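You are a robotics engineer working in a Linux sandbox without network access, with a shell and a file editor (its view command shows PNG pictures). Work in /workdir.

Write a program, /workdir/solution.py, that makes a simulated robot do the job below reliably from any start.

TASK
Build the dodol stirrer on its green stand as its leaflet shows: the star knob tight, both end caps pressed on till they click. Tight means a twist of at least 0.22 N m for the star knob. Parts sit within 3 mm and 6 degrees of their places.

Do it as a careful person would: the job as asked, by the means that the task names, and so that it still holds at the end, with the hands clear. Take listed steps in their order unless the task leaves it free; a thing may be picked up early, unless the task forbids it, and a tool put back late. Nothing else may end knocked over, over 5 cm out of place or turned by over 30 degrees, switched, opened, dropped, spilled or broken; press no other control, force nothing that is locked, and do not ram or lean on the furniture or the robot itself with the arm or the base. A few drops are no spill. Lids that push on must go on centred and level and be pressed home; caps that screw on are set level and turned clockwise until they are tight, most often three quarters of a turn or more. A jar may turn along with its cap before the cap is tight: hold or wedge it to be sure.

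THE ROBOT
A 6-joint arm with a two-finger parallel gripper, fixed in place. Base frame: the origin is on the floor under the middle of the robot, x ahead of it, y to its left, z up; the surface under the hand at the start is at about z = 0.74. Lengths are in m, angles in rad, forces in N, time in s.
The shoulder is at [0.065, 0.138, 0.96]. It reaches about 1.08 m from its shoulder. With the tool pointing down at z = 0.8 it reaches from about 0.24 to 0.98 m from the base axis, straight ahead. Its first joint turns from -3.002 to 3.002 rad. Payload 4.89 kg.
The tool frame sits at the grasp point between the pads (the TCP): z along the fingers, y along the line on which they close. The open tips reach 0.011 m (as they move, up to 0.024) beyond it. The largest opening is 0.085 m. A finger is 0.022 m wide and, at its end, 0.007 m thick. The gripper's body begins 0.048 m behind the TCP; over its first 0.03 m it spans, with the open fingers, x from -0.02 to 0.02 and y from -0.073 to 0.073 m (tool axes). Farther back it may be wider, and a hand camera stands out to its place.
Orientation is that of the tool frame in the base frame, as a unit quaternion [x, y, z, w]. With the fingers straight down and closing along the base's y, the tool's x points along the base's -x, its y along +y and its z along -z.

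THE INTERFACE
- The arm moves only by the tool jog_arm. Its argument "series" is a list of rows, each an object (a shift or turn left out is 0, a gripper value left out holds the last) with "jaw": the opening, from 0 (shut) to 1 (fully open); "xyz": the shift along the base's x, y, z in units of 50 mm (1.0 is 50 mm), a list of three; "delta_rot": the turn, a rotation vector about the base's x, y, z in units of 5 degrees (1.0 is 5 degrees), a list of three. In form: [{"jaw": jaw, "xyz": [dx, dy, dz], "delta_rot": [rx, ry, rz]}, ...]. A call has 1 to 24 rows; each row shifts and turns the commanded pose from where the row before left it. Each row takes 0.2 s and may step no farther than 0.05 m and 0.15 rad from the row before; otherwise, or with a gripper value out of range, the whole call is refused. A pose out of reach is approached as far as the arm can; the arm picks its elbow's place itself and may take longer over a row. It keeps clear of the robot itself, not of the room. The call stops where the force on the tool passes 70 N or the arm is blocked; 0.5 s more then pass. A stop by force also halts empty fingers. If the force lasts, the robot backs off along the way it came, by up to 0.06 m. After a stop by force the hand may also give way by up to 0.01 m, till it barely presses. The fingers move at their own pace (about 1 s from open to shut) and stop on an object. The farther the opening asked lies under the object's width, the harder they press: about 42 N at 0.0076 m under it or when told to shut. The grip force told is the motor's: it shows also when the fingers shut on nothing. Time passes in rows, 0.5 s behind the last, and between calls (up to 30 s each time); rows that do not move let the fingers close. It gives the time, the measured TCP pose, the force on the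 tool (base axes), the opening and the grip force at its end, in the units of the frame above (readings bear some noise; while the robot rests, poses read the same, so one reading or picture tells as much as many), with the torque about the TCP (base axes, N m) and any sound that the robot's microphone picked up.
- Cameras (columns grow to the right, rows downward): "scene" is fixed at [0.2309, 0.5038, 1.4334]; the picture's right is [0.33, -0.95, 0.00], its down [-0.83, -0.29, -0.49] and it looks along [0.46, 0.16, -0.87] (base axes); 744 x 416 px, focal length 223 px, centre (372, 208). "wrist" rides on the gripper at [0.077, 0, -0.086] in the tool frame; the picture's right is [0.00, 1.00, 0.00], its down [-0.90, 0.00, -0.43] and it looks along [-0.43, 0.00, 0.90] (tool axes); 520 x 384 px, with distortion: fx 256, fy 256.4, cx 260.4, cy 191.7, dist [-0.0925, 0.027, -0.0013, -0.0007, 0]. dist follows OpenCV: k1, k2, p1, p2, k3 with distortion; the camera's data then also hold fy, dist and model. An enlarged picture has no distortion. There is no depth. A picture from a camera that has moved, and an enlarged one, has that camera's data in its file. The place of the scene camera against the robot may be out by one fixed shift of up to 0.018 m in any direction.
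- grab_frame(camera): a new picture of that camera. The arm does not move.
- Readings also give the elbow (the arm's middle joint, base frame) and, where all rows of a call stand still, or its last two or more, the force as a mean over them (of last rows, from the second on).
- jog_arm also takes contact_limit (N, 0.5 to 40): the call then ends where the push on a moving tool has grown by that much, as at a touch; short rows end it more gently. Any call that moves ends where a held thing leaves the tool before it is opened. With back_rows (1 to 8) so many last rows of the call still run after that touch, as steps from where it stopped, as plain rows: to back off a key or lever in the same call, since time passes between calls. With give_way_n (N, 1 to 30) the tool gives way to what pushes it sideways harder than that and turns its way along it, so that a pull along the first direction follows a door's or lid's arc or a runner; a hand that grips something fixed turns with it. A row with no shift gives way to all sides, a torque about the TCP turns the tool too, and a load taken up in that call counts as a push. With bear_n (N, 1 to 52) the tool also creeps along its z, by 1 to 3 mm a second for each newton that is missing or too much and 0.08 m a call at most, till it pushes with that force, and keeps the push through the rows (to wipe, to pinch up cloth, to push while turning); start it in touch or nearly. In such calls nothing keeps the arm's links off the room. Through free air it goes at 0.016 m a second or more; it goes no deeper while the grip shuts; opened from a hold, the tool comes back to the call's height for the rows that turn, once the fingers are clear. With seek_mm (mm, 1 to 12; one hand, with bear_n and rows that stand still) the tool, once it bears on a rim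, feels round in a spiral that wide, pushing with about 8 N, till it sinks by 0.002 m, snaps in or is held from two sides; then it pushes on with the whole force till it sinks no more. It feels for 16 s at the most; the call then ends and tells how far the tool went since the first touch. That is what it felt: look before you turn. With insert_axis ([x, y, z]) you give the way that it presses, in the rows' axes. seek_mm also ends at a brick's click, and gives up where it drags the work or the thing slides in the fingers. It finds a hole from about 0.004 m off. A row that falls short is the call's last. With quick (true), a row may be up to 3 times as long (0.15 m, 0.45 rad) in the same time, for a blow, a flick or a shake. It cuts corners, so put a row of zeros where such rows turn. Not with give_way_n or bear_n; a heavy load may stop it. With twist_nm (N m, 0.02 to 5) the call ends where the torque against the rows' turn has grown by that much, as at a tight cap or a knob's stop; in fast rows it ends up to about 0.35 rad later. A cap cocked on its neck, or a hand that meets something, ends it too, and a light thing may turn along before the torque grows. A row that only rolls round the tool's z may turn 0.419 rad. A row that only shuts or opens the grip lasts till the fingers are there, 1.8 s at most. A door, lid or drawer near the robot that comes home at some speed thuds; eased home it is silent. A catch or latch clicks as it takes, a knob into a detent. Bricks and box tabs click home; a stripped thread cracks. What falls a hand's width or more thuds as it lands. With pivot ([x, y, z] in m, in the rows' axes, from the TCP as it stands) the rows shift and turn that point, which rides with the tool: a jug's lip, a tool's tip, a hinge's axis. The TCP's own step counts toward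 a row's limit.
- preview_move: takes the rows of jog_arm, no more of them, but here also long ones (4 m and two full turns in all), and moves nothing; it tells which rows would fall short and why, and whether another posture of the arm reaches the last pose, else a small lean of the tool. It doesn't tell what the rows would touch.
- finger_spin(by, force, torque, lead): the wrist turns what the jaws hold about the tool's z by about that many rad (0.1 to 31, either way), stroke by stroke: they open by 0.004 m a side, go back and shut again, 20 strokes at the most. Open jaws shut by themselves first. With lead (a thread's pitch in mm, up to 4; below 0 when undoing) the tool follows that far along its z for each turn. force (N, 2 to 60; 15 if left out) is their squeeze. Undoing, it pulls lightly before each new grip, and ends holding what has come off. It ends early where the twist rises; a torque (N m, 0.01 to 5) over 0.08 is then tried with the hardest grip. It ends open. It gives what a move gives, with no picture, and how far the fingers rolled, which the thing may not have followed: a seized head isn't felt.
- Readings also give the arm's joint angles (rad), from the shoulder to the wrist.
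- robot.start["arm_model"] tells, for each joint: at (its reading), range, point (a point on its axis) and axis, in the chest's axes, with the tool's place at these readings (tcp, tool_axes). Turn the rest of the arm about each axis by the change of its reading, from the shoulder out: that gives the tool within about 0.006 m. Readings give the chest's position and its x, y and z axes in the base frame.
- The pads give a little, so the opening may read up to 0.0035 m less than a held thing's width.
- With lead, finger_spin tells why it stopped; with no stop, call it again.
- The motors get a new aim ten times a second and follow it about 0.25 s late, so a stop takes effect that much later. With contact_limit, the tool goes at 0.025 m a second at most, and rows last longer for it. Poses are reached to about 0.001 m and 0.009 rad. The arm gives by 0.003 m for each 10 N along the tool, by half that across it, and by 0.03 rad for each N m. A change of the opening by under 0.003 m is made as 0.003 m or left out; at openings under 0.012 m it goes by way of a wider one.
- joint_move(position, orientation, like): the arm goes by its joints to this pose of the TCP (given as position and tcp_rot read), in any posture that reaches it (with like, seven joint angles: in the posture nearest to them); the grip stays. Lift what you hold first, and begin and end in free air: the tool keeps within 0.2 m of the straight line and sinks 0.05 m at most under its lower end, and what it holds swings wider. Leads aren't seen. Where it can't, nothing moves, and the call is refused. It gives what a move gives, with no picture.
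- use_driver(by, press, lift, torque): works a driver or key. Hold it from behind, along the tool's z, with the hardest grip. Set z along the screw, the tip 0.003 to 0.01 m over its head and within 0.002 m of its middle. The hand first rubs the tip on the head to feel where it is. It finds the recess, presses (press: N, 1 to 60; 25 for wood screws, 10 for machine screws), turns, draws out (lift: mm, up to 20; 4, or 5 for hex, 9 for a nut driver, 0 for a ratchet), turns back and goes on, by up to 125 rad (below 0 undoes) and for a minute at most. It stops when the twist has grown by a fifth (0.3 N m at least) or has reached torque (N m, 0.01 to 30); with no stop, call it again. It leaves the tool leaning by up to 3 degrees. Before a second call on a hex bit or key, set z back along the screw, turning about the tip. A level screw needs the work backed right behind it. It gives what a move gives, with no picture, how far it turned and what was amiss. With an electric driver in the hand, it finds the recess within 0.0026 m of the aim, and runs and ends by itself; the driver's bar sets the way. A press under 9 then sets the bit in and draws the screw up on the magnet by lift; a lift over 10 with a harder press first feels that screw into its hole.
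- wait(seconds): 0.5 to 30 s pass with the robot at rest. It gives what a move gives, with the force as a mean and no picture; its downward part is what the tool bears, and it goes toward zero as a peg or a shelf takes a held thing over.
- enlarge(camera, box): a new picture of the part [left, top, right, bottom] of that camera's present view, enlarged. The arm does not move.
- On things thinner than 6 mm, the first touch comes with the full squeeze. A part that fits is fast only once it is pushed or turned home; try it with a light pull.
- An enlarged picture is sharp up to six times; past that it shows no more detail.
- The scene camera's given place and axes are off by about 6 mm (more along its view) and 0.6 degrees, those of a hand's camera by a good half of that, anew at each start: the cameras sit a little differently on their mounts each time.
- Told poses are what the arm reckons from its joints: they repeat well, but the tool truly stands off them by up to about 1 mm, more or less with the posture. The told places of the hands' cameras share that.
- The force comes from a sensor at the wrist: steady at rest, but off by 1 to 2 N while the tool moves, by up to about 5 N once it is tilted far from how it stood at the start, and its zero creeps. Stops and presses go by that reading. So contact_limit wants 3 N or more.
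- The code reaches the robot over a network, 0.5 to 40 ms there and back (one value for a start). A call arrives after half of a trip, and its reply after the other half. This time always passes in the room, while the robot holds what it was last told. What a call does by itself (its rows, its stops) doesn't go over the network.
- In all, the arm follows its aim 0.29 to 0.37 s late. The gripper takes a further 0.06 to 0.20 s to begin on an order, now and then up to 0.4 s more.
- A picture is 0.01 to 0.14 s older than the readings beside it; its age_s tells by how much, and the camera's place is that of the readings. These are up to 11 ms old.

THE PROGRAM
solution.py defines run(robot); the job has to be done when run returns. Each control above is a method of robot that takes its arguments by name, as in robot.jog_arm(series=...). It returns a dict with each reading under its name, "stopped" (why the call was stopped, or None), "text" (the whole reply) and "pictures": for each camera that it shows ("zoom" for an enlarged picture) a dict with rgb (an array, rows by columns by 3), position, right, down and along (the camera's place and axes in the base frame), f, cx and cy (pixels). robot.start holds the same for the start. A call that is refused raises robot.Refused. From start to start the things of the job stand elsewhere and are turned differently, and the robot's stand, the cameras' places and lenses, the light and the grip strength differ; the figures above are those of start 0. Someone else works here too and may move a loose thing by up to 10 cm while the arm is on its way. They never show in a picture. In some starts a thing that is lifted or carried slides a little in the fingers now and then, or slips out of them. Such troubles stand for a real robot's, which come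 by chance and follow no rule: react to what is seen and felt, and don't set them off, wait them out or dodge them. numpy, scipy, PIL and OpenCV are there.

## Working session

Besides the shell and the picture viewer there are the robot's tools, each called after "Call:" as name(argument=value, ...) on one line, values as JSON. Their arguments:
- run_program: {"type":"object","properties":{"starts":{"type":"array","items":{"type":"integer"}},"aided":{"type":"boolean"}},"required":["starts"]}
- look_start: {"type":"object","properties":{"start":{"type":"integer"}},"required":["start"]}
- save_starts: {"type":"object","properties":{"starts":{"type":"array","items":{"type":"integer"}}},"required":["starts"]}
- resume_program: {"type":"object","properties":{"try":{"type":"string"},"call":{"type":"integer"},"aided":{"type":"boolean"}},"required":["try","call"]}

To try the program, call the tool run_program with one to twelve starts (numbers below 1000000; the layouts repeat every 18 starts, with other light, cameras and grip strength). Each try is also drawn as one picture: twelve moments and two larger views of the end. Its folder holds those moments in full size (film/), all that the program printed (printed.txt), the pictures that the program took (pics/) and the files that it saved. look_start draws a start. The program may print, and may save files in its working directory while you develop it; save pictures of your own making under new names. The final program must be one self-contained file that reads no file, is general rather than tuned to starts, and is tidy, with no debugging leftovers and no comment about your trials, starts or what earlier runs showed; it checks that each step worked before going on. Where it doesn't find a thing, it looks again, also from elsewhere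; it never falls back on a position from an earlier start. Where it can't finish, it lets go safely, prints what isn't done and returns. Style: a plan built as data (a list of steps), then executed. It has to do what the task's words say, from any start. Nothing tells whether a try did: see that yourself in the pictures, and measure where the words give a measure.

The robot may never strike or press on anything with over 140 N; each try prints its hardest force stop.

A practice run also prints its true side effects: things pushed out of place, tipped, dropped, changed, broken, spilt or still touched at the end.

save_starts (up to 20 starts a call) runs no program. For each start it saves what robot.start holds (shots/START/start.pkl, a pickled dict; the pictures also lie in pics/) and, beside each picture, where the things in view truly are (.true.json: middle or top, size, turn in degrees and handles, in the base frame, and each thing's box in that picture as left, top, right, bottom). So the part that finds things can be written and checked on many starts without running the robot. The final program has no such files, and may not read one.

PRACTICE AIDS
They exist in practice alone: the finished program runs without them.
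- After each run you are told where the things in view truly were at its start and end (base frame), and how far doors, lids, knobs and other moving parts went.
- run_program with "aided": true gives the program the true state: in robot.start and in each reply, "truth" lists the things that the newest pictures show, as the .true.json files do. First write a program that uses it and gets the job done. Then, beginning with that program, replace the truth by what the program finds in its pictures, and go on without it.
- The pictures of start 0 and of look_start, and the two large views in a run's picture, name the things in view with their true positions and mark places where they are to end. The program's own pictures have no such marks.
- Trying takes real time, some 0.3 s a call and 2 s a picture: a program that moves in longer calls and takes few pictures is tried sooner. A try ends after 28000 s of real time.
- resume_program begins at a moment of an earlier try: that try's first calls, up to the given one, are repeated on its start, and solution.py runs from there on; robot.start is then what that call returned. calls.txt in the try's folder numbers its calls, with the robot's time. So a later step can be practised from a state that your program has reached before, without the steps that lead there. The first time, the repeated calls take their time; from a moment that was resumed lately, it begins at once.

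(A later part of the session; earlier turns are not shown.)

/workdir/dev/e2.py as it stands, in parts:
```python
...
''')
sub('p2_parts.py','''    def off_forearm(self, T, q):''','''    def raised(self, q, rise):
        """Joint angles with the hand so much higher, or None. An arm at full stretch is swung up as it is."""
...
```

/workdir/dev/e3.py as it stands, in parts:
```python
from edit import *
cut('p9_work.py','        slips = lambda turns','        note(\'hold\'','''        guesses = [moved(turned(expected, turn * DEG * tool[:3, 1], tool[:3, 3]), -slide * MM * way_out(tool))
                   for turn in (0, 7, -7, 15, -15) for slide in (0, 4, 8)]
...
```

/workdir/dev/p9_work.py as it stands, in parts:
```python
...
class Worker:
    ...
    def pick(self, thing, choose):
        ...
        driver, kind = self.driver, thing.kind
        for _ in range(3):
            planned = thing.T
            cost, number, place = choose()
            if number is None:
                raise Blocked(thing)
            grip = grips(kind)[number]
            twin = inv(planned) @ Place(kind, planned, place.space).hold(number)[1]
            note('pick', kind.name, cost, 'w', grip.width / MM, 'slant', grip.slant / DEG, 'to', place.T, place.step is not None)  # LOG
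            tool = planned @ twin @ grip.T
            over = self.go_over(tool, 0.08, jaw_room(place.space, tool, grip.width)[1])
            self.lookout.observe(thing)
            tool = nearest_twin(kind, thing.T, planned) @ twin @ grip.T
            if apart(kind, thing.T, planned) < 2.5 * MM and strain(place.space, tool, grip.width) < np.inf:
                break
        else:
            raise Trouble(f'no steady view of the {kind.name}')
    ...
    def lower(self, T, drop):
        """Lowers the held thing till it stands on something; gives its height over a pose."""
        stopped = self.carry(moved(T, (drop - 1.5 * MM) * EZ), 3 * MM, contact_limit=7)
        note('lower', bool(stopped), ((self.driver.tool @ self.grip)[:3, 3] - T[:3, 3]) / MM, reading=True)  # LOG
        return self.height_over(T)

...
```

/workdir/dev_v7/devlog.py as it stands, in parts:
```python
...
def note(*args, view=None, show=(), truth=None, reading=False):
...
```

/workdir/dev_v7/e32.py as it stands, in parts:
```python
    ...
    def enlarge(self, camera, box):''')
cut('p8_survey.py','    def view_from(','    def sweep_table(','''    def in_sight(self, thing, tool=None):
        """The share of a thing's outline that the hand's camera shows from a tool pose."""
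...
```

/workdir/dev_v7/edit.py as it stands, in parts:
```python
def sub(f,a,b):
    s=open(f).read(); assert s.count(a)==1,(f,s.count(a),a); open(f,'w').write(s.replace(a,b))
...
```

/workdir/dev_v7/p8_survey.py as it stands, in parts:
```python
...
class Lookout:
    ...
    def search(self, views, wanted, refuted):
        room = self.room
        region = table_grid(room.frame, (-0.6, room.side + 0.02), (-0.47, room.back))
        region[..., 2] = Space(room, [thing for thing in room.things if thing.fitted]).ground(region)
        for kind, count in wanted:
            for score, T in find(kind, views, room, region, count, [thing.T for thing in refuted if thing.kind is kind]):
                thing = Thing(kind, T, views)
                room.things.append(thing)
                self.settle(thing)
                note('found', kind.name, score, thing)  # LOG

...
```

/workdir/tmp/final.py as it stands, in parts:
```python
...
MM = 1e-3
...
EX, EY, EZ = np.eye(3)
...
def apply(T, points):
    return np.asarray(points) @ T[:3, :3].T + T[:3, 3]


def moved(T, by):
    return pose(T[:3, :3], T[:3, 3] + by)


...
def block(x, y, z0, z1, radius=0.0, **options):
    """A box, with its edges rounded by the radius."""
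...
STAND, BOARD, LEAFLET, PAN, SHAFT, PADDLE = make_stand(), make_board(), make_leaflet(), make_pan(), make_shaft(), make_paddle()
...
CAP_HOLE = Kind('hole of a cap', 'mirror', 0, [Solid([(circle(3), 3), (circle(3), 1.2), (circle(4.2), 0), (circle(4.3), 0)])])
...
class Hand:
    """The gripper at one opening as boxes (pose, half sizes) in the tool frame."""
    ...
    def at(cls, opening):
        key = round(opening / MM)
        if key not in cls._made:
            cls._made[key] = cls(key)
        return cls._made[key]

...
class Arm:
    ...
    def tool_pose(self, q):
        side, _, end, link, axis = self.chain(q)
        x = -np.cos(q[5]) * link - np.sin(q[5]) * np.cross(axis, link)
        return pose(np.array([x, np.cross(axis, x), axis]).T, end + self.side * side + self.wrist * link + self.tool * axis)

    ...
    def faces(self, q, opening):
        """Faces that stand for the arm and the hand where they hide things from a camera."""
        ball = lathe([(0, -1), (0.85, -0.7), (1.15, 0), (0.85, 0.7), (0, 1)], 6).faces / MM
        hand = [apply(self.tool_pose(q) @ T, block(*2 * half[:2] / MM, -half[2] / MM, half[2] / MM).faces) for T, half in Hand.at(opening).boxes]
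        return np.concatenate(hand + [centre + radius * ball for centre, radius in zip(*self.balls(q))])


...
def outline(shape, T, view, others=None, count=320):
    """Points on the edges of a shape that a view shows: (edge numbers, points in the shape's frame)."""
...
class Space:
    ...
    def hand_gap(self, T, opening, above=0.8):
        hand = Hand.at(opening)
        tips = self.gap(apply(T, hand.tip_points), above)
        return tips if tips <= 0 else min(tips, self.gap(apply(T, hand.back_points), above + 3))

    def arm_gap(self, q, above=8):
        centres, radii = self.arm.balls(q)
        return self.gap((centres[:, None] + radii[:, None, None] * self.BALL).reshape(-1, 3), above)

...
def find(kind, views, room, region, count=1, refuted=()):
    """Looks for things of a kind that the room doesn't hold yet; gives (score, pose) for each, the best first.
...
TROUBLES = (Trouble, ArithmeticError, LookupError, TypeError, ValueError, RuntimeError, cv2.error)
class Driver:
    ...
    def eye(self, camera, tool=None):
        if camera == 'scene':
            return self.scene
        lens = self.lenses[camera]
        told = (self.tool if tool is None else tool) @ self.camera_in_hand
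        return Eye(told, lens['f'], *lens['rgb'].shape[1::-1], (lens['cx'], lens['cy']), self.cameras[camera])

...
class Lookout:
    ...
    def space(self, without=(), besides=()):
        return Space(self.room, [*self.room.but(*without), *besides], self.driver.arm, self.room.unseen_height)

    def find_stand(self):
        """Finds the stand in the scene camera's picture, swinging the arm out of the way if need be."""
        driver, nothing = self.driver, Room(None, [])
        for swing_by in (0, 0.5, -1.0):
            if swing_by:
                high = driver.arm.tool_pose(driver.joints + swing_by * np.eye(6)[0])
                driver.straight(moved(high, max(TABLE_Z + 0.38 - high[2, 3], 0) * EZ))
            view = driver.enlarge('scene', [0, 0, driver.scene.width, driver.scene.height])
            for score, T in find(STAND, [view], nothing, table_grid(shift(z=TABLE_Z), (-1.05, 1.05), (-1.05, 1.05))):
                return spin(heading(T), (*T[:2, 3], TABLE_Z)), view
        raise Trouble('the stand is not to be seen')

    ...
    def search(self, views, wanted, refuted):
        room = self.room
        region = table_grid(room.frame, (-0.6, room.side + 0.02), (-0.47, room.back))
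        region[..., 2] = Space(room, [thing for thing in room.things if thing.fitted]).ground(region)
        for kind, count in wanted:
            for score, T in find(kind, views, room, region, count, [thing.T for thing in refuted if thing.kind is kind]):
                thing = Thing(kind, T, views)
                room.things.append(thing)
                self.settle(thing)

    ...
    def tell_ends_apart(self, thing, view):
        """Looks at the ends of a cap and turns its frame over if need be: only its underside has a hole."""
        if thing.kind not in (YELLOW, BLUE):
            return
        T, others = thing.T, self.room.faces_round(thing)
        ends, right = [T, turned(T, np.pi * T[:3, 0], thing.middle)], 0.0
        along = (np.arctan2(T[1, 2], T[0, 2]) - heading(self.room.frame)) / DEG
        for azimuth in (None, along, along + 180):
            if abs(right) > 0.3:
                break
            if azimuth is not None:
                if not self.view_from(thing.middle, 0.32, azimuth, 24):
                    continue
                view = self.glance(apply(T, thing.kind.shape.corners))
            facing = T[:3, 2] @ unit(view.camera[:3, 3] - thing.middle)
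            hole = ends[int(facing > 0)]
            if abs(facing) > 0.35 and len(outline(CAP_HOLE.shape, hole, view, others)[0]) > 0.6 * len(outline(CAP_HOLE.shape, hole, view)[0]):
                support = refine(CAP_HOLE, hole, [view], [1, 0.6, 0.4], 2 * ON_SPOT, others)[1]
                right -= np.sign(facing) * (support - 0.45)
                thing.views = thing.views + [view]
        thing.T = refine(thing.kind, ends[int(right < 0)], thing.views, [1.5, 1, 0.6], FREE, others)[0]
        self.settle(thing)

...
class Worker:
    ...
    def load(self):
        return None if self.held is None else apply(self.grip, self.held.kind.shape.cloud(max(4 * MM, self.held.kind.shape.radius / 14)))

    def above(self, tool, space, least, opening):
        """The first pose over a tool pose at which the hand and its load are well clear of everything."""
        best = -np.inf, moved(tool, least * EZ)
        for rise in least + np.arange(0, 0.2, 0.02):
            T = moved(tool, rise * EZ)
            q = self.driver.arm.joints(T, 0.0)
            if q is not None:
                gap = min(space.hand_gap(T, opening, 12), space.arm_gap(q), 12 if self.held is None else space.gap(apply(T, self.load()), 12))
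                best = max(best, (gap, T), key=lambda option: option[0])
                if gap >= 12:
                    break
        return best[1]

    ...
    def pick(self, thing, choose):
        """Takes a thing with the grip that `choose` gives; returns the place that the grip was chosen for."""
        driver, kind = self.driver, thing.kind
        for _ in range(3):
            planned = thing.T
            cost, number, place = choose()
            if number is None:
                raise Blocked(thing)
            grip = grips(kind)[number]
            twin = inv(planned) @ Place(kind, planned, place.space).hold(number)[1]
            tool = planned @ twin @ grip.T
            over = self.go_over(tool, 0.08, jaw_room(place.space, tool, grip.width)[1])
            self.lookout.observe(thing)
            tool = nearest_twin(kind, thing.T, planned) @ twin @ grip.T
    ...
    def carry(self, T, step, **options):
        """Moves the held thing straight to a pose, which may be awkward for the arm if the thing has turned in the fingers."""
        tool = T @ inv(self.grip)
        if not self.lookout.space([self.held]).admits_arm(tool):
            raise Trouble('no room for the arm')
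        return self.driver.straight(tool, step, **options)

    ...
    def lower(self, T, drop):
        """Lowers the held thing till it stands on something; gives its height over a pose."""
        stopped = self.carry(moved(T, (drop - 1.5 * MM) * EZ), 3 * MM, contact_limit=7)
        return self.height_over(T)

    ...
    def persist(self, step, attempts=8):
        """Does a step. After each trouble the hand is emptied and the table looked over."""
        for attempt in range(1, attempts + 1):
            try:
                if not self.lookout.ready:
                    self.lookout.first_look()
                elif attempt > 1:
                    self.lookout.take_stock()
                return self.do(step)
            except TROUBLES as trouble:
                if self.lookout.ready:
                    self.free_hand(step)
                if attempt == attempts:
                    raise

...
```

```bash
cd /workdir/dev; sed -n '1,445p' /workdir/tmp/final.py
```

```text
"""Builds the dodol stirrer on its green stand, following the leaflet."""
import contextlib
import dataclasses
import functools
import itertools
import re

import cv2
import numpy as np
from scipy.spatial import ConvexHull
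from scipy.spatial.transform import Rotation

MM = 1e-3
DEG = np.pi / 180
EX, EY, EZ = np.eye(3)


# ---------------------------------------------------------------- rigid motions

def unit(v):
    v = np.asarray(v, float)
    return v / (np.linalg.norm(v, axis=-1, keepdims=True) + 1e-12)


def rot(vector):
    return Rotation.from_rotvec(np.array(vector, float)).as_matrix()


def rotvec(R):
    return Rotation.from_matrix(R[:3, :3]).as_rotvec()


def pose(R=None, p=(0, 0, 0)):
    T = np.eye(4)
    if R is not None:
        T[:3, :3] = R
    T[:3, 3] = p
    return T


def shift(x=0.0, y=0.0, z=0.0):
    return pose(None, (x, y, z))


def spin(angle, p=(0, 0, 0)):
    """A turn about z, placed at p."""
    c, s = np.cos(angle), np.sin(angle)
    return pose(np.array([[c, -s, 0], [s, c, 0], [0, 0, 1]]), p)


def inv(T):
    return pose(T[:3, :3].T, -T[:3, :3].T @ T[:3, 3])


def apply(T, points):
    return np.asarray(points) @ T[:3, :3].T + T[:3, 3]


def moved(T, by):
    return pose(T[:3, :3], T[:3, 3] + by)


def turned(T, vector, about):
    """T turned by a rotation vector about a point."""
    R = rot(vector)
    return pose(R, about - R @ about) @ T


def between(A, B, s):
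    turn = rotvec(B[:3, :3] @ A[:3, :3].T)
    return pose(rot(s * turn) @ A[:3, :3], (1 - s) * A[:3, 3] + s * B[:3, 3])


def heading(T):
    return np.arctan2(T[1, 0] - T[0, 1], T[0, 0] + T[1, 1])


def tilt(T):
    return np.arccos(np.clip(T[2, 2], -1, 1))


def wrap(angle, period=2 * np.pi):
    return (angle + period / 2) % period - period / 2


def angle_between(A, B):
    return np.linalg.norm(rotvec(B[:3, :3] @ A[:3, :3].T))


def swing(a, b):
    """The shortest rotation vector that takes direction a to direction b."""
    axis = np.cross(a, b)
    sine = np.linalg.norm(axis)
    return unit(axis if sine > 1e-7 else np.cross(a, np.eye(3)[np.argmin(np.abs(a))])) * np.arctan2(sine, np.dot(a, b))


def bearing(angle):
    return np.array([np.cos(angle), np.sin(angle), 0.0])


def sphere(count):
    """Directions spread evenly."""
    k = np.arange(count) + 0.5
    z = 1 - 2 * k / count
    return np.c_[np.sqrt(1 - z * z) * np.cos(2.39996 * k), np.sqrt(1 - z * z) * np.sin(2.39996 * k), z]


# ---------------------------------------------------------------- solids (sizes in mm)

def circle(r, n=24):
    a = 2 * np.pi * np.arange(n) / n
    return r * np.c_[np.cos(a), np.sin(a)]


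def rectangle(x, y):
    return np.array([[1, -1], [1, 1], [-1, 1], [-1, -1]]) * [x / 2, y / 2]


class Solid:
    """A skin through rings (outline, z), given from the underside round the outside to the top."""

    def __init__(self, rings, at=None, seen=True, crease=28 * DEG):
        grid = MM * np.array([np.c_[ring, np.full(len(ring), z)] for ring, z in rings])
        if at is not None:
            grid = apply(pose(at[:3, :3], at[:3, 3] * MM), grid)
        a, b = grid[:-1], np.roll(grid[:-1], -1, 1)
        d, c = grid[1:], np.roll(grid[1:], -1, 1)
        normal = unit(1e6 * np.cross(c - a, d - b))
        faces = np.concatenate([np.stack([a, b, c], 2), np.stack([a, c, d], 2)]).reshape(-1, 3, 3)
        area = np.linalg.norm(np.cross(faces[:, 1] - faces[:, 0], faces[:, 2] - faces[:, 0]), axis=1)
        self.faces = faces[area > 1e-12]
        edges = [np.stack([a, d, np.roll(normal, 1, 1), normal], 2).reshape(-1, 4, 3),
                 np.stack([a[1:], b[1:], normal[:-1], normal[1:]], 2).reshape(-1, 4, 3)]
        if np.allclose(grid[0], grid[-1]):
            edges.append(np.stack([a[0], b[0], normal[-1], normal[0]], 1))
        edges = np.concatenate(edges)
        bend = np.einsum('ij,ij->i', edges[:, 2], edges[:, 3])
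        keep = (bend < 0.99995) & (np.linalg.norm(edges[:, 1] - edges[:, 0], axis=1) > 1e-6) & seen
        self.edges, self.creased = edges[keep], bend[keep] < np.cos(crease)


def loft(rings, **options):
    """A closed solid through the rings."""
    first, last = rings[0], rings[-1]
    return Solid([(0 * first[0], first[1]), *rings, (0 * last[0], last[1])], **options)


def prism(outline, z0, z1, **options):
    return loft([(outline, z0), (outline, z1)], **options)


def lathe(profile, n=24, **options):
    return Solid([(circle(r, n), z) for r, z in profile], **options)


def tube(inner, outer, z0, z1, **options):
    return Solid([(inner, z0), (outer, z0), (outer, z1), (inner, z1), (inner, z0)], **options)


def block(x, y, z0, z1, radius=0.0, **options):
    """A box, with its edges rounded by the radius."""
    if not radius:
        return prism(rectangle(x, y), z0, z1, **options)
    corners = np.repeat(rectangle(x - 2 * radius, y - 2 * radius), 3, axis=0)
    angles = np.repeat(np.arange(4) - 1, 3) * np.pi / 2 + np.tile(np.arange(3), 4) * np.pi / 4
    out = radius * np.c_[np.cos(angles), np.sin(angles)]
    cut = 0.293 * radius
    return loft([(corners + 0.02 * out, z0), (corners + 0.707 * out, z0 + cut), (corners + out, z0 + radius),
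                 (corners + out, z1 - radius), (corners + 0.707 * out, z1 - cut), (corners + 0.02 * out, z1)],
                crease=40 * DEG, **options)


def rod(start, end, r, **options):
    way = np.subtract(end, start)
    at = pose(rot(swing(EZ, unit(way))), start)
    return lathe([(0, 0), (r, 0), (r, np.linalg.norm(way)), (0, np.linalg.norm(way))], 12, at=at,
                 crease=np.pi, **options)


def mouth(outline, z, at=None):
    """The rim of a hole in a face that looks up: an edge to be seen, with no body."""
    rim = Solid([(1.01 * outline, z), (outline, z), (outline, z - 0.01)], at=at)
    rim.faces = rim.faces[:0]
    flat = np.linalg.norm(rim.edges[:, 1] - rim.edges[:, 0], axis=1) > 2e-5
    rim.edges, rim.creased = rim.edges[flat], rim.creased[flat]
    rim.edges[:, 3] = rim.edges[:, 2]
    return rim


class Shape:
    """Solids joined to one body: faces that hide things, edges to be seen and points to keep clear of."""

    def __init__(self, *solids, centred=False):
        self.faces = np.concatenate([s.faces for s in solids])
        self.edges = np.concatenate([s.edges for s in solids])
        self.creased = np.concatenate([s.creased for s in solids])
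        self.corners = np.unique(self.faces.reshape(-1, 3).round(6), axis=0)
        low, high = self.corners.min(0), self.corners.max(0)
        self.middle = (low + high) / 2 * (EZ if centred else 1)
        self.radius = np.linalg.norm(self.corners - self.middle, axis=1).max()
        self._clouds = {}

    def scatter(self, count):
        """Points spread over the surface by area."""
        a, b, c = self.faces.transpose(1, 0, 2)
        area = np.cumsum(np.linalg.norm(np.cross(b - a, c - a), axis=1))
        k = np.searchsorted(area, (np.arange(count) + 0.5) / count * area[-1])
        shares = np.random.default_rng(0).dirichlet([1.5] * 3, count)
        return np.einsum('ij,ijk->ik', shares, self.faces[k])

    def cloud(self, spacing=2.5 * MM):
        """Points that cover the surface."""
        if spacing not in self._clouds:
            points = []
            for a, b, c in self.faces:
                n = int(max(np.linalg.norm(b - a), np.linalg.norm(c - a), np.linalg.norm(c - b)) / (0.7 * spacing)) + 1
                i, j = np.triu_indices(n + 1)
                points.append(a + np.outer(i / n, b - a) + np.outer(1 - j / n, c - a))
            points = np.concatenate(points)
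            points = points[np.argsort(-np.linalg.norm(points - self.middle, axis=1))]
            _, first = np.unique(np.floor(points / spacing).astype(int), axis=0, return_index=True)
            self._clouds[spacing] = points[first]
        return self._clouds[spacing]


# ---------------------------------------------------------------- the things of the job (sizes in mm)
# Every frame has its origin on the underside, on the axis about which the thing is fitted, and z up.

TABLE_Z = 0.74
AXLE_X, STUD_X, DOWEL_X = 61.0, 142.0, 170.0
SLOT_X = 48.0
HOLDERS = [shift(-85 * MM, y * MM, 10 * MM) for y in (140, 95, 50)]


class Kind:
    """A type of thing: its shape, the colour of its painted solids and how often it repeats about z (0: round)."""

    def __init__(self, name, colour, fold, painted, bare=(), weight_at=None):
        self.name, self.colour, self.fold = name, colour, fold
        self.shape = Shape(*painted, *bare, centred=fold != 1)
        self.spots = Shape(*painted).scatter(160)
        self.weight_at = np.array(weight_at) * MM if weight_at else self.shape.middle * EZ


def cogs(count, root, waist, tip, widths):
    flank = np.c_[[root, waist, tip], np.array(widths) / 2]
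    tooth = np.r_[flank * [1, -1], flank[::-1]]
    return np.concatenate([tooth @ spin(2 * np.pi * k / count)[:2, :2].T for k in range(count)])


def star(r):
    return (r + 1.6 * np.cos(np.pi * np.arange(36) / 3))[:, None] * circle(1, 36)


def make_stand():
    bolts = [prism(circle(7.5, 6), 10, 15, at=shift(45 + x, y), seen=False) for x, y in rectangle(262, 172)]
    return Kind('stand', 'green', 1, [
        block(290, 200, 0, 10, 2.5, at=shift(45)),
        lathe([(92.1, 10), (92.1, 21.8), (83.7, 21.8), (80.7, 18.7), (80.7, 10)], 48),
        block(56, 44, 7, 105, 2.5, at=shift(154))], [
        lathe([(4, 105), (4, 130), (3, 131.2), (0, 131.2)], at=shift(STUD_X)),
        lathe([(3.8, 105), (3.8, 116), (2.4, 118), (0, 118)], at=shift(DOWEL_X)), *bolts])


def make_board():
    holders = [tube(rectangle(45, 8), rectangle(54.6, 17.6), 8, 58, at=shift(*H[:2, 3] / MM)) for H in HOLDERS]
    peg = lathe([(4.8, 8), (4.8, 32), (3, 34), (0, 34)], 12, at=shift(40, 95))
    return Kind('parts board', 'wood', 1, [block(250, 360, 0, 8)], [*holders, peg])


def make_leaflet():
    lean = pose(rot([-29.5 * DEG, 0, 0]))
    return Kind('leaflet', 'white', 1, [block(424, 2, 0, 304, at=lean)], [block(424, 45, 0, 264, at=shift(0, 173))])


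def pan_handles():
    bends = [(-27, 100, 64), (-24.5, 124, 64), (-18, 130, 64), (18, 130, 64), (24.5, 124, 64), (27, 100, 64)]
    return [rod(np.multiply(a, side), np.multiply(b, side), 3.5) for side in ([1, 1, 1], [1, -1, 1]) for a, b in zip(bends, bends[1:])]


def pan_bowl():
    return lathe([(0, 0), (78, 0), (79.8, 2), (79.8, 7), (104.1, 72), (101.1, 72), (76.1, 5), (0, 5)], 48, crease=50 * DEG)


def make_pan():
    return Kind('pan', 'grey', 2, [pan_bowl()], [lathe([(5, 5), (5, 32), (2.8, 34.2), (0, 34.2)]), *pan_handles()])


def shaft_top():
    return [loft([(rectangle(8.4, 8.4), 115), (rectangle(8.4, 8.4), 135.2), (rectangle(6.5, 6.5), 137)]),
            lathe([(2.9, 137), (2.9, 145), (1.9, 146), (0, 146)], 16)]


def make_shaft():
    solids = [lathe([(5.3, 30), (5.3, 2), (7.3, 0), (11, 0), (11, 50), (6, 50), (6, 86), (15, 86), (15, 89.8),
                     (6, 89.8), (6, 115), (0, 115)], 16), *shaft_top()]
    for k in range(3):
        spoke, rim = spin(k * 120 * DEG), rectangle(54.3, 18.3)
        solids += [Solid([(rectangle(44, 7.5), 44), (rim, 44), (rim, 50), (rectangle(46.2, 10), 50),
                          (rectangle(44, 7.5), 44)], at=spoke @ shift(SLOT_X)),
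                   block(12, 12, 44, 50, at=spoke @ shift(15))]
    return Kind('paddle shaft', 'mirror', 3, solids, weight_at=(0, 0, 55))


def make_paddle():
    blade = loft([(rectangle(38, 2), 0), (rectangle(42, 6), 5), (rectangle(42, 6), 48)], crease=15 * DEG)
    return Kind('paddle', 'brown', 2, [blade, block(50, 16, 48, 64, 1.5)], weight_at=(0, 0, 41))


def make_arm():
    return Kind('gear arm', 'green', 1, [
        block(206, 44, 0, 13.4, at=shift(79)), lathe([(9.8, 13.4), (9.8, 24.8), (0, 24.8)], at=shift(AXLE_X))], [
        mouth(circle(11), 13.4), mouth(circle(4.15), 13.4, at=shift(STUD_X)), mouth(circle(4.15), 13.4, at=shift(DOWEL_X)),
        lathe([(4, 24.8), (4, 82), (2.9, 83), (2.9, 91), (1.9, 92), (0, 92)], 16, at=shift(AXLE_X))], weight_at=(78, 0, 9))


def make_knob():
    head = loft([(star(18.3), 14.5), (star(18.3), 24.2), (star(17.5), 26.2), (star(15.5), 27)], crease=50 * DEG)
    return Kind('star knob', 'black', 6, [lathe([(4.4, 12), (4.4, 0), (10, 0), (10, 14.5)]), head], weight_at=(0, 0, 17))


def make_bush():
    profile = [(6.3, 1.3), (7.5, 0), (9, 0), (10.5, 1.5), (10.5, 13), (16, 13), (16, 23), (6.3, 23), (6.3, 1.3)]
    return Kind('brass bush', 'yellow', 0, [lathe(profile)], weight_at=(0, 0, 14.5))


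def make_large_gear():
    return Kind('large gear', 'white', 4, [
        prism(cogs(28, 38.2, 42, 44.6, (4.8, 3.8, 1.5)), 0, 8.2), lathe([(38.4, 8.2), (38.4, 10), (0, 10)], 48),
        tube(rectangle(8.8, 8.8), rectangle(26.9, 26.9), 10, 22)], weight_at=(0, 0, 6))


def make_small_gear():
    return Kind('small gear', 'red', 4, [
        prism(cogs(12, 14.2, 18, 20.7, (3.85, 3.8, 1.45)), 1.5, 10), lathe([(5.5, 1.5), (5.5, 0), (14.2, 0), (14.2, 1.5)]),
        lathe([(12, 10), (12, 44), (0, 44)]), block(14.1, 14.1, 44, 58)], [mouth(circle(4.5), 58)], weight_at=(0, 0, 21))


def make_crank():
    grip = lathe([(7.4, 7.5), (9.2, 19), (10.4, 35.5), (9.1, 46.3), (6.8, 48), (0, 48)], 16, at=shift(54.2), crease=80 * DEG)
    return Kind('crank', 'brown', 1, [grip], [
        tube(rectangle(14.5, 14.5), rectangle(26.9, 26.9), 0, 13.6), block(52, 17.8, 0, 7.5, 1.5, at=shift(38))], weight_at=(27, 0, 9))


def make_cap(colour):
    profile = [(0, 10), (3, 10), (3, 1.2), (4.2, 0), (8.9, 0), (9, 13), (8.6, 14.5), (7.5, 15.6), (6, 16), (0, 16)]
    return Kind(colour + ' end cap', colour, 0, [lathe(profile, crease=35 * DEG)])


STAND, BOARD, LEAFLET, PAN, SHAFT, PADDLE = make_stand(), make_board(), make_leaflet(), make_pan(), make_shaft(), make_paddle()
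ARM, KNOB, BUSH, LARGE, SMALL, CRANK = make_arm(), make_knob(), make_bush(), make_large_gear(), make_small_gear(), make_crank()
YELLOW, BLUE = make_cap('yellow'), make_cap('blue')
HANDLES = Kind('handles of the pan', 'mirror', 2, pan_handles())
SQUARE = Kind('square of the shaft', 'mirror', 4, shaft_top())
CAP_HOLE = Kind('hole of a cap', 'mirror', 0, [Solid([(circle(3), 3), (circle(3), 1.2), (circle(4.2), 0), (circle(4.3), 0)])])


# ---------------------------------------------------------------- the hand and the arm

FULL_OPENING = 85 * MM
CAMERA = pose(np.array([[0, 1, 0], [-0.9027, 0, -0.4303], [-0.4303, 0, 0.9027]]).T, (0.077, 0, -0.086))


def tip_reach(opening):
    """How far the fingertips stand beyond the TCP: they swing on links."""
    return np.sqrt((57.1 * MM) ** 2 - (opening / 2 - 5.1 * MM) ** 2) - 32 * MM


class Hand:
    """The gripper at one opening as boxes (pose, half sizes) in the tool frame."""
    _made = {}

    @classmethod
    def at(cls, opening):
        key = round(opening / MM)
        if key not in cls._made:
            cls._made[key] = cls(key)
        return cls._made[key]

    def __init__(self, opening):
        h, tip = opening / 2, tip_reach(opening * MM) / MM
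        elbow = np.interp(opening, [0, 45, 85], [53, 59, 61]), np.interp(opening, [0, 45, 85], [-62, -75, -86])
        knuckle, heel = (h + 7.6, tip - 45.5), (h + 25.5, tip - 50.5)
        pad = self._box((-11, 11), (h, h + 7), (tip - 37.5, tip))
        finger = [self._box((-8, 8), (h + 6, h + 13.5), (tip - 41, tip - 6)), self._link(knuckle, heel, 6.5, 15),
                  self._link(heel, elbow, 7, 15), self._link((12.7, -77.5), knuckle, 6, 19.5), self._link((30, -84), elbow, 7, 7)]
        body = [self._box((-18, 18), (-23, 23), (-70, -48)), self._box((-18, 18), (-41, 41), (-101, -66)),
                self._box((-56, -30), (-28, 28), (-120, -82)), self._box((36, 72), (-7, 7), (-126, -102)),
                (pose(CAMERA[:3, :3], (81, 0, -99)), np.full(3, 13.5))]
        body += [(spin(k * 45 * DEG, (0, 0, -160)), np.array([39, 17, 60])) for k in range(4)]
        mirror = spin(np.pi)
        self.pads = self._scaled([pad, (mirror @ pad[0], pad[1])])
        self.fingers = self._scaled(finger + [(mirror @ T, half) for T, half in finger])
        self.body = self._scaled(body)
        self.boxes = self.pads + self.fingers + self.body
        self.tip = tip * MM
        self._into = np.concatenate([inv(T)[:3] for T, _ in self.boxes], dtype=np.float32)
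        self._halves = np.concatenate([half for _, half in self.boxes], dtype=np.float32)[:, None]
        self.tip_points = self._skin(self.pads + [self.fingers[0], self.fingers[5]], 3.7 * MM, tip * MM - 24 * MM)
        self.back_points = np.r_[self._skin(self.pads + self.fingers, 9 * MM, -1, tip * MM - 22 * MM), self._skin(self.body, 14 * MM, -1)]
        self.extremes = np.r_[self._skin(self.pads, 20 * MM, tip * MM - MM), self._skin(self.fingers[2::5] + self.body[2:5], 1, -1)]
        self.faces = np.concatenate([apply(T, block(*2 * (half[:2] / MM + 0.7), -half[2] / MM - 0.7, half[2] / MM + 0.7).faces)
                                     for T, half in self.pads + self.fingers + self.body[:2]])

    @staticmethod
    def _box(*spans):
        return pose(None, np.mean(spans, 1)), np.ptp(spans, axis=1) / 2

    @staticmethod
    def _link(a, b, radius, half_width):
        way = np.subtract(b, a)
        turn = rot([np.arctan2(way[1], way[0]), 0, 0])
        return pose(turn, (0, *np.add(a, b) / 2)), np.array([half_width, np.hypot(*way) / 2 + 0.8 * radius, radius])

    @staticmethod
    def _scaled(boxes):
        return [(pose(T[:3, :3], T[:3, 3] * MM), half * MM) for T, half in boxes]

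    @staticmethod
    def _skin(boxes, spacing, z_from, z_to=1.0):
        points = []
        for T, half in boxes:
            grid = np.stack(np.meshgrid(*(np.linspace(-s, s, int(2 * s / spacing) + 2) for s in half)), -1).reshape(-1, 3)
            points.append(apply(T, grid[(np.abs(grid) > half - 1e-9).any(1)]))
        points = np.concatenate(points)
        return points[(points[:, 2] >= z_from) & (points[:, 2] <= z_to)]

    def touches(self, points, margin):
        """Whether one of the points, given in the tool frame, lies within a margin of the hand."""
        near = points[points[:, 2] < self.tip + margin].T.astype(np.float32)
        inside = np.abs(self._into[:, :3] @ near + self._into[:, 3:]) < self._halves + np.float32(margin)
        return (inside[0::3] & inside[1::3] & inside[2::3]).any()


class Arm:
    """Kinematics of the arm in its elbow-up posture; the lengths come from the robot's own model."""

    def __init__(self, start):
        model = start['arm_model']
        points, axes = np.array(model['point']), np.array(model['axis'])
        self.limits = np.delete(np.array(model['range']), 2, 0)
        self.base = points[0] + start['chest position']
        self.padding = 0.0
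        flat = lambda v: np.linalg.norm(v - (v @ axes[1]) * axes[1])
        self.upper, self.fore = flat(points[3] - points[1]), flat(points[4] - points[3])
```

```bash
cd /workdir/dev; cat > e4.py <<'EOF'
from edit import *
sub('p1_geometry.py','EX, EY, EZ = np.eye(3)','EX, _, EZ = np.eye(3)')
sub('p8_survey.py','for score, T in find(STAND','for _, T in find(STAND')
sub('p8_survey.py','for score, T in find(kind, views','for _, T in find(kind, views')
sub('p8_survey.py',"note('found', kind.name, score, thing)","note('found', kind.name, _, thing)")
sub('p9_work.py','cost, number, place = choose()','_, number, place = choose()')
sub('p9_work.py',"note('pick', kind.name, cost,","note('pick', kind.name, _,")
sub('p9_work.py',"stopped = self.carry(moved(T, (drop - 1.5 * MM) * EZ), 3 * MM, contact_limit=7)","self.carry(moved(T, (drop - 1.5 * MM) * EZ), 3 * MM, contact_limit=7)")
sub('p9_work.py',"note('lower', bool(stopped),","note('lower', bool(self.driver.reply['stopped']),")
sub('p9_work.py',"""            except TROUBLES as trouble:
                note('TROUBLE', step.kind.name, repr(trouble), '' if isinstance(trouble, Trouble) else __import__('traceback').format_exc())  # LOG""","""            except TROUBLES:
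                trouble = __import__('sys').exc_info()[1]  # LOG
                note('TROUBLE', step.kind.name, repr(trouble), '' if isinstance(trouble, Trouble) else __import__('traceback').format_exc())  # LOG""")
sub('p2_parts.py','''        hand = [apply(self.tool_pose(q) @ T, block(*2 * half[:2] / MM, -half[2] / MM, half[2] / MM).faces) for T, half in Hand.at(opening).boxes]
''','''        hand = [apply(self.tool_pose(q) @ T, block(*2 * half[:2] / MM, -half[2] / MM, half[2] / MM).faces)
                for T, half in Hand.at(opening).boxes]
''')
sub('p8_survey.py','''            if abs(facing) > 0.35 and len(outline(CAP_HOLE.shape, hole, view, others)[0]) > 0.6 * len(outline(CAP_HOLE.shape, hole, view)[0]):
''','''            shown, whole = (len(outline(CAP_HOLE.shape, hole, view, hiding)[0]) for hiding in (others, None))
            if abs(facing) > 0.35 and shown > 0.6 * whole:
''')
sub('p9_work.py','''                gap = min(space.hand_gap(T, opening, 12), space.arm_gap(q), 12 if self.held is None else space.gap(apply(T, self.load()), 12))
''','''                round_load = 12 if self.held is None else space.gap(apply(T, self.load()), 12)
                gap = min(space.hand_gap(T, opening, 12), space.arm_gap(q), round_load)
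''')
EOF
python e4.py; grep -n "def outline" p*.py; python build.py final /workdir/tmp/final.py; python lint.py /workdir/tmp/final.py; cat p3_fit.py
```

```text
p3_fit.py:93:def outline(shape, T, view, others=None, count=320):
unused global _ 15
2645 lines
from p1_geometry import *  # DEV


# ---------------------------------------------------------------- pictures and edge fitting

class Camera:
    """What is learnt about one of the robot's cameras: the correction of its told place and its tone for the table."""

    def __init__(self, trust=1.0):
        self.mount = np.eye(4)
        self.table = np.log(np.array([130, 113, 99], np.float32))
        self.trust = trust


class Eye:
    """A pinhole view. `hidden` holds the faces of the robot's own parts before it."""

    def __init__(self, told, f, width, height, centre=None, source=Camera()):
        self.told, self.source, self.f, self.width, self.height = told, source, f, width, height
        self.centre = np.array([width / 2, height / 2] if centre is None else centre) - 0.5
        self.hidden = np.zeros((0, 3, 3))

    @property
    def camera(self):
        return self.told @ self.source.mount

    def pixels(self, seen):
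        """Pixels of points given in the camera's frame."""
        return self.f * seen[..., :2] / np.maximum(seen[..., 2:], 1e-3) + self.centre

    def project(self, points):
        return self.pixels(apply(inv(self.camera), points))

    def inside(self, pixels, margin=2):
        return ((pixels > margin) & (pixels < [self.width - 1 - margin, self.height - 1 - margin])).all(-1)

    def on_plane(self, pixels, z):
        """Where the pixels' rays meet a level plane."""
        flat = (np.asarray(pixels, float) - self.centre) / self.f
        rays = np.concatenate([flat, np.ones_like(flat[..., :1])], -1) @ self.camera[:3, :3].T
        return self.camera[:3, 3] + rays * ((z - self.camera[2, 3]) / rays[..., 2:])

    def takes_in(self, point, radius):
        seen = apply(inv(self.camera), point)
        return seen[2] > 0.02 and self.inside(self.pixels(seen), -1.5 * radius * self.f / seen[2])

    def scale(self, point):
        """Pixels to a metre at a point."""
        return self.f / max(apply(inv(self.camera), point)[2], 0.02)


class View(Eye):
    """An undistorted picture with its camera."""

    def __init__(self, picture, source):
        self.rgb = np.ascontiguousarray(picture['rgb'])
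        axes = np.array([picture['right'], picture['down'], picture['along']]).T
        told = pose(Rotation.from_matrix(axes).as_matrix(), picture['position'])
        super().__init__(told, picture['f'], *self.rgb.shape[1::-1], (picture['cx'], picture['cy']), source)
        self.tone = cv2.GaussianBlur(np.log(self.rgb.astype(np.float32) + 20), (0, 0), 0.8)

    def sample(self, image, points):
        """The values of an image of this view at points of the room, and which of them lie in the picture."""
        seen = apply(inv(self.camera), points)
        pixels = np.clip(self.pixels(seen), -9, 9999).astype(np.float32)
        return cv2.remap(image, pixels[..., 0], pixels[..., 1], cv2.INTER_LINEAR), self.inside(pixels) & (seen[..., 2] > 0.02)

    def shadow(self, faces):
        """A mask of the pixels that faces, given in the camera's frame, cover."""
        mask = np.zeros((self.height, self.width), np.uint8)
        for corners in self.pixels(faces[(faces[:, :, 2] > 0.01).all(1)]).round().astype(np.int32):
            cv2.fillConvexPoly(mask, corners, 1)
        return mask


def covered(points, faces, slack=0.8 * MM):
    """Which points lie behind one of the faces; both in the camera's frame."""
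    if not len(faces) or not len(points):
        return np.zeros(len(points), bool)
    faces = faces[(faces[:, :, 2] > 0.005).all(1)]
    flat, spot = faces[:, :, :2] / faces[:, :, 2:], points[:, :2] / points[:, 2:]
    faces = faces[((flat.max(1) > spot.min(0)) & (flat.min(1) < spot.max(0))).all(1)]
    a, b, c = faces[:, 0], faces[:, 1], faces[:, 2]
    sides = np.stack([np.cross(b, c), np.cross(c, a), np.cross(a, b)])
    volume = np.einsum('ij,ij->i', a, sides[0])
    front = volume < -1e-13
    sides = (sides[:, front] / volume[front, None]).astype(np.float32)
    near = (points * (1 - slack / np.linalg.norm(points, axis=1, keepdims=True))).astype(np.float32)
    u, v, w = (near @ side.T for side in sides)
    return ((u >= 0) & (v >= 0) & (w >= 0) & (u + v + w > 1)).any(1)


def outline(shape, T, view, others=None, count=320):
    """Points on the edges of a shape that a view shows: (edge numbers, points in the shape's frame)."""
    seen = inv(view.camera) @ T
    eye = inv(seen)[:3, 3]
    edges = shape.edges
    ray = eye - edges[:, 0]
    first, second = (np.einsum('ij,ij->i', ray, edges[:, k]) > 0 for k in (2, 3))
    chosen = np.flatnonzero((first != second) | (shape.creased & first))
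    ends = view.pixels(apply(seen, edges[chosen, :2]))
    length = np.minimum(np.linalg.norm(ends[:, 1] - ends[:, 0], axis=1), 2000)
    total = np.r_[0, np.cumsum(length)]
    step = max(total[-1] / count, 2.5)
    marks = np.arange(step / 2, total[-1], step)
    k = np.searchsorted(total, marks) - 1
    number, part = chosen[k], ((marks - total[k]) / length[k])[:, None]
    points = edges[number, 0] * (1 - part) + edges[number, 1] * part
    there = apply(seen, points)
    keep = view.inside(view.pixels(there)) & (there[:, 2] > 0.02)
    number, points, there = number[keep], points[keep], there[keep]
    faces = [apply(seen, shape.faces), view.hidden]
    if others is not None:
        faces.append(apply(inv(view.camera), others))
    keep = ~covered(there, np.concatenate(faces))
    return number[keep], points[keep]


class Match:
    """The edges in a picture that lie near a shape's outline, and how a motion would shift that outline."""

    def __init__(self, shape, T, view, visible, reach):
        self.number, self.local = visible
        self.trust = view.source.trust
        seen = inv(view.camera) @ T
        self.points = apply(T, self.local)
        self.seen = apply(seen, self.local)
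        way = unit(shape.edges[self.number, 1] - shape.edges[self.number, 0]) @ seen[:3, :3].T
        self.pixels = view.pixels(self.seen)
        along = unit(view.pixels(self.seen + 1e-4 * way) - self.pixels)
        self.normal = np.c_[-along[:, 1], along[:, 0]]
        depth = self.seen[:, 2:]
        self.slope = np.c_[self.normal, -(self.normal * self.seen[:, :2]).sum(1, keepdims=True) / depth] * view.f / depth
        self.world_slope = self.slope @ view.camera[:3, :3].T
        self.offsets, self.strength = self._search(view, along, reach)

    def _search(self, view, along, reach, keep=5):
        steps = np.arange(-reach - 2, reach + 3, dtype=np.float32)
        lines = []
        for side in (-1.5, 0, 1.5):
            at = (self.pixels + side * along)[:, None] + steps[:, None] * self.normal[:, None]
            at = at.astype(np.float32)
            lines.append(cv2.remap(view.tone, at[..., 0], at[..., 1], cv2.INTER_LINEAR, borderMode=cv2.BORDER_REPLICATE))
        mean = sum(lines) / 3
        across = contrast((mean[:, 2:] - mean[:, :-2]) / 2)
        edge = np.maximum(across - contrast((lines[2] - lines[0])[:, 1:-1] / 3), 0)
        left, mid, right = across[:, :-2], across[:, 1:-1], across[:, 2:]
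        peak = np.where((mid > left) & (mid >= right), edge[:, 1:-1], 0)
        exact = steps[2:-2] + 0.5 * (left - right) / np.minimum(left - 2 * mid + right, -1e-9)
        best = np.argsort(-peak / (1 + np.abs(steps[2:-2]) / reach), axis=1)[:, :keep]
        peak = np.take_along_axis(peak, best, 1)
        return np.where(peak > 0, np.take_along_axis(exact, best, 1), 99), peak ** 2 / (peak ** 2 + 0.025 ** 2)

    def pull(self, shifted, spread):
        """For each point: how far its edge is off, and the weight of that."""
        off = self.offsets - shifted[:, None]
        weight = self.strength * np.exp(-0.5 * (off / spread) ** 2)
        total = weight.sum(1)
        return (weight * off).sum(1) / (total + 1e-9), total / (total + 0.15)

    def support(self, shifted, spread):
        return (self.strength * np.exp(-0.5 * ((self.offsets - shifted[:, None]) / spread) ** 2)).max(1)

    def by_body(self, about):
        """Pixel shift for a turn about a point and a shift of the shape, in base axes."""
        return np.c_[np.cross(self.points - about, self.world_slope), self.world_slope]

    def by_mount(self):
        """Pixel shift for a turn and a shift of the camera, in its own axes."""
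        return -np.c_[np.cross(self.seen, self.slope), self.slope]


def contrast(step):
    """The size of a step in log colour; a change of hue counts more than one of brightness."""
    grey = step.mean(-1, keepdims=True)
    return np.sqrt(grey[..., 0] ** 2 + 3 * ((step - grey) ** 2).mean(-1))
```

```bash
cd /workdir/dev; sed -n '1,30p;56,248p' p4_search.py
```

```text
from p3_fit import *  # DEV
from p2_parts import *  # DEV


# ---------------------------------------------------------------- searching a picture for a thing

# A colour is a set of ramps (weights, from, to) over red less green, green less blue and lightness, all against the table's.
COLOURS = {
    'green': [((-1, 0, 0), 0.14, 0.28), ((0, 1, 0), -0.3, -0.15)],
    'yellow': [((0, 1, 0), 0.27, 0.45)],
    'red': [((1, 0, 0), 0.28, 0.42), ((1, -1, 0), 0.2, 0.35)],
    'blue': [((0, -1, 0), 0.18, 0.32)],
    'brown': [((1, -0.45, -0.12), 0.04, 0.1), ((-1, 0, 0), -0.45, -0.35), ((1, 0, 0), 0.02, 0.08)],
    'wood': [((1, 1, 0.3), 0.12, 0.25), ((1, 0, 0), 0.02, 0.07)],
    'black': [((-1, -1, 0), 0.06, 0.16), ((0, 0, -1), -0.15, 0.25), ((1, 0, 0), -0.27, -0.18), ((0, 1, 0), -0.33, -0.23)],
    'white': [((-1, -1, 0), 0.06, 0.14), ((0, 0, 1), 0.15, 0.4), ((1, 0, 0), -0.25, -0.17)],
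    'grey': [((-1, -1, 0), 0.06, 0.16), ((1, 0, 0), -0.22, -0.15)],
    'mirror': [],
}


def likeness(tone, colour, table):
    """How much each pixel looks like a colour, from 0 to 1."""
    shade = (tone - table) @ np.array([[1, -1, 0], [0, 1, -1], [1 / 3, 1 / 3, 1 / 3]], np.float32).T
    like = np.full(tone.shape[:-1], 1.0 if COLOURS[colour] else 0.0, np.float32)
    for weights, low, high in COLOURS[colour]:
        like *= np.clip((shade @ np.float32(weights) - low) / (high - low), 0, 1)
    return like


    if which == 'resting':
        turns += [H @ R for R in rests(kind)[1:] for H in headings(1)]
    if which == 'any':
        step = 0.22
        rolls = headings(kind.fold) if kind.fold else [np.eye(3)]
        turns = [rot(swing(EZ, up)) @ H for up in sphere(260) for H in rolls]
    turns = np.array(turns)
    return turns, TABLE_Z + 4 * MM - ((kind.shape.corners - kind.shape.middle) @ turns[:, 2].T).min(0)


@functools.cache
class Templates:
    """How a kind looks from all sides: points on its visible edges and on its visible paint, in its own frame."""
    SIDES = sphere(260)
    EDGE_POINTS, PAINT_POINTS = 72, 24

    def __init__(self, kind):
        self.kind = kind
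        n = len(self.SIDES)
        self.ready = np.zeros(n, bool)
        self.points, self.ways = np.zeros((2, n, self.EDGE_POINTS, 3), np.float32)
        self.paint = np.zeros((n, self.PAINT_POINTS, 3), np.float32)

    def _make(self, k):
        shape, side = self.kind.shape, self.SIDES[k]
        axes = rot(swing(EZ, -side))
        away = max(0.45, 2.5 * shape.radius)
        eye = Eye(pose(axes, shape.middle + away * side), 280 * away / shape.radius, 1000, 1000)
        number, points = outline(shape, np.eye(4), eye, count=300)
        pick = np.linspace(0, len(points) - 1, self.EDGE_POINTS).astype(int)
        self.points[k] = points[pick]
        self.ways[k] = unit(shape.edges[number[pick], 1] - shape.edges[number[pick], 0])
        spots = painted_spots(self.kind, np.eye(4), eye)
        self.paint[k] = spots[np.linspace(0, len(spots) - 1, self.PAINT_POINTS).astype(int)]
        self.ready[k] = True

    def seen_from(self, sides):
        nearest = np.argmax(sides @ self.SIDES.T, axis=1)
        for k in set(nearest[~self.ready[nearest]]):
            self._make(k)
        return self.points[nearest], self.ways[nearest], self.paint[nearest]


def painted_spots(kind, T, view, others=None):
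    """Points of a thing's paint that a view shows, in the thing's frame."""
    seen = inv(view.camera) @ T
    there = apply(seen, kind.spots)
    faces = [apply(seen, kind.shape.faces), view.hidden] + ([] if others is None else [apply(inv(view.camera), others)])
    return kind.spots[view.inside(view.pixels(there)) & ~covered(there, np.concatenate(faces))]


def edge_maps(tone, bins=8):
    """For each direction across an edge: how surely such an edge lies at or next to a pixel."""
    dx, dy = (cv2.Sobel(tone, cv2.CV_32F, *d) / 8 for d in ((1, 0), (0, 1)))
    dx, dy = (np.dstack([d.mean(2), d - d.mean(2, keepdims=True)]) for d in (dx, dy))
    xx, yy, xy = (dx * dx).sum(2), (dy * dy).sum(2), (dx * dy).sum(2)
    power = xx + yy
    strength = power / (power + 0.04 ** 2) * np.sqrt(power / (cv2.dilate(power, np.ones((3, 3))) + 1e-9))
    maps = []
    for k in range(bins):
        agree = ((xx - yy) * np.cos(2 * np.pi * k / bins) + 2 * xy * np.sin(2 * np.pi * k / bins)) / (power + 1e-9)
        found = cv2.dilate((strength * np.maximum(agree, 0) ** 2).astype(np.float32), np.ones((2, 2)))
        found = cv2.GaussianBlur(found, (0, 0), 0.7)
        maps.append(found - 0.7 * cv2.blur(found, (15, 15)))
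    return np.array(maps)


def match_templates(kind, view, spot, turns, heights, slack, size, keep):
    """The best poses of a kind whose middle shows near a spot, among the turns with their middles' heights."""
    shape, camera = kind.shape, view.camera
    pixel = view.project(spot)
    zoom = size / (shape.radius * view.scale(spot))
    reach = int(np.ceil(slack / shape.radius * size / 2)) * 2
    half = int(1.7 * size) + reach + 3
    fine = int(np.ceil(1 / zoom))
    warp = np.c_[fine * zoom * np.eye(2), fine * (half + 0.5 - zoom * pixel) - 0.5]
    tone = cv2.warpAffine(view.tone, warp, (fine * (2 * half + 1),) * 2, borderMode=cv2.BORDER_REPLICATE)
    tone = cv2.GaussianBlur(cv2.resize(tone, (2 * half + 1,) * 2, interpolation=cv2.INTER_AREA), (0, 0), 0.5)
    maps = np.concatenate([edge_maps(tone), likeness(tone, kind.colour, view.source.table)[None]])
    middles = view.on_plane(np.tile(pixel, (len(turns), 1)), heights[:, None])
    sides = np.einsum('hji,hj->hi', turns, unit(camera[:3, 3] - middles))
    points, ways, paint = Templates(kind).seen_from(sides)
    to_camera = (camera[:3, :3].T @ turns).transpose(0, 2, 1)
    origin = apply(inv(camera), middles)[:, None]
    flat = lambda local: (view.pixels((local - shape.middle) @ to_camera + origin) - pixel) * zoom
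    at = flat(points)
    along = flat(points + 1e-3 * ways) - at
    layer = np.round(np.arctan2(along[..., 0], -along[..., 1]) / np.pi * 8).astype(int) % 8
    layer = np.c_[layer, np.full(paint.shape[:2], 8)]
    at = np.clip(np.round(np.concatenate([at, flat(paint)], 1)).astype(int), reach + 1 - half, half - reach - 1) + half
    weight = np.r_[np.full(points.shape[1], 1 / points.shape[1]), np.full(paint.shape[1], 0.4 / paint.shape[1])].astype(np.float32)
    windows = np.lib.stride_tricks.sliding_window_view(maps, (2 * reach + 1,) * 2, (1, 2))
    scores, shifts = [], []
    for h in range(len(turns)):
        total = weight @ windows[layer[h], at[h, :, 1] - reach, at[h, :, 0] - reach].reshape(len(weight), -1)
        best = total.argmax()
        scores.append(total[best])
        shifts.append(divmod(best, 2 * reach + 1)[::-1])
    found = []
    for h in np.argsort(scores)[::-1][:30 * keep]:
        middle = view.on_plane(pixel + (np.array(shifts[h]) - reach) / zoom, heights[h])
        T = pose(turns[h], middle - turns[h] @ shape.middle)
        if all(apart(kind, T, other) > 0.3 * shape.radius for other in found):
            found.append(T)
        if len(found) == keep:
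            break
    return found


def apart(kind, A, B):
    """How far the farthest corner of a thing moves between two poses, turns that don't show aside."""
    B = nearest_twin(kind, B, A)
    corners = kind.shape.corners[::len(kind.shape.corners) // 24 + 1]
    return np.linalg.norm(apply(A, corners) - apply(B, corners), axis=1).max()


def nearest_twin(kind, T, like):
    """Of the poses that look the same as T, the one nearest to another."""
    turn = heading(inv(T) @ like)
    period = 2 * np.pi / kind.fold if kind.fold else 1e-9
    return T @ spin(turn - wrap(turn, period))


def matches(kind, T, views, spread, others=None, count=260):
    """The edges near a thing's outline in each view that shows it, with the spread in pixels."""
    middle = apply(T, kind.shape.middle)
    for view in views:
        visible = outline(kind.shape, T, view, others, count) if view.takes_in(middle, kind.shape.radius) else [[]]
        if len(visible[0]) > 5:
            width = max(spread * view.scale(middle), 0.9)
            yield view, Match(kind.shape, T, view, visible, int(2.2 * width + 2)), width


def solve(terms, doubt, drift=0.0):
    """The step that lays outlines on their edges. `doubt` is each unknown's spread, `drift` how far it has gone already."""
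    firm = 1 / np.asarray(doubt) ** 2
    step = np.zeros(len(firm))
    for _ in range(5):
        H, g = np.diag(firm), -firm * (step + drift)
        for match, J, width in terms:
            off, weight = match.pull(J @ step, width)
            weight = 0.2 * match.trust * weight / width ** 2
            H, g = H + (J.T * weight) @ J, g + J.T @ (weight * off)
        step = step + np.linalg.solve(H, g)
    return step


FREE = np.array([0.25, 0.25, 0.25, 0.02, 0.02, 0.006])
UPRIGHT = np.array([1e-6, 1e-6, 0.25, 0.02, 0.02, 0.006])
ON_LEVEL = np.array([1e-6, 1e-6, 0.25, 0.02, 0.02, 1e-6])


def refine(kind, T, views, spreads, doubt=FREE, others=None, count=260, frame=None):
    """Fits a pose to the edges in the views; gives the pose and the share of its outline that was found.

    `doubt` tells how far it may turn about and shift along the axes of `frame`, by default the base's axes at its middle.
    """
    about = apply(T, kind.shape.middle) if frame is None else frame[:3, 3]
    axes = np.eye(6) if frame is None else np.kron(np.eye(2), frame[:3, :3])
    drift = np.zeros(6)
    for spread in spreads:
        terms = [(match, match.by_body(about) @ axes, width) for _, match, width in matches(kind, T, views, spread * MM, others, count)]
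        if not terms:
            return T, 0.0
        step = solve(terms, doubt, drift)
        turn, way = (axes @ step).reshape(2, 3)
        T, about, drift = moved(turned(T, turn, about), way), about + way, drift + step
    return T, np.concatenate([match.support(J @ step, width) for match, J, width in terms]).mean()


def best_fit(kind, guesses, views, spreads, doubt, others=None, frame=None):
    """Fits from several first guesses and gives the best result; the first guess is preferred a little."""
    rough = [refine(kind, T, views, spreads[:2], doubt, others, 130, frame) for T in guesses]
    order = np.argsort([-support - 0.03 * (k == 0) for k, (_, support) in enumerate(rough)])
    return max((refine(kind, guesses[k], views, spreads, doubt, others, frame=frame) for k in order[:3]), key=lambda fit: fit[1])


def calibrate(things, views, cameras, spreads, room):
    """Corrects the cameras' mounts, and the places of things that stand level, until the views agree."""
    doubt = np.r_[np.tile([0.02] * 3 + [0.01] * 3, len(cameras)), np.tile(ON_LEVEL, len(things))]
    for spread in spreads:
        terms = []
        for k, thing in enumerate(things, len(cameras)):
            for view, match, width in matches(thing.kind, thing.T, views, spread * MM, room.faces_round(thing), 400):
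                J = np.zeros((len(match.points), len(doubt) // 6, 6))
                J[:, k] = match.by_body(thing.middle)
                J[:, cameras.index(view.source)] = match.by_mount()
                terms.append((match, J.reshape(len(J), -1), width))
        steps = solve(terms, doubt).reshape(-1, 6)
        for camera, step in zip(cameras, steps):
            camera.mount = camera.mount @ pose(rot(step[:3]), step[3:])
        for thing, step in zip(things, steps[len(cameras):]):
            thing.T = moved(turned(thing.T, step[:3], thing.middle), step[3:])
```

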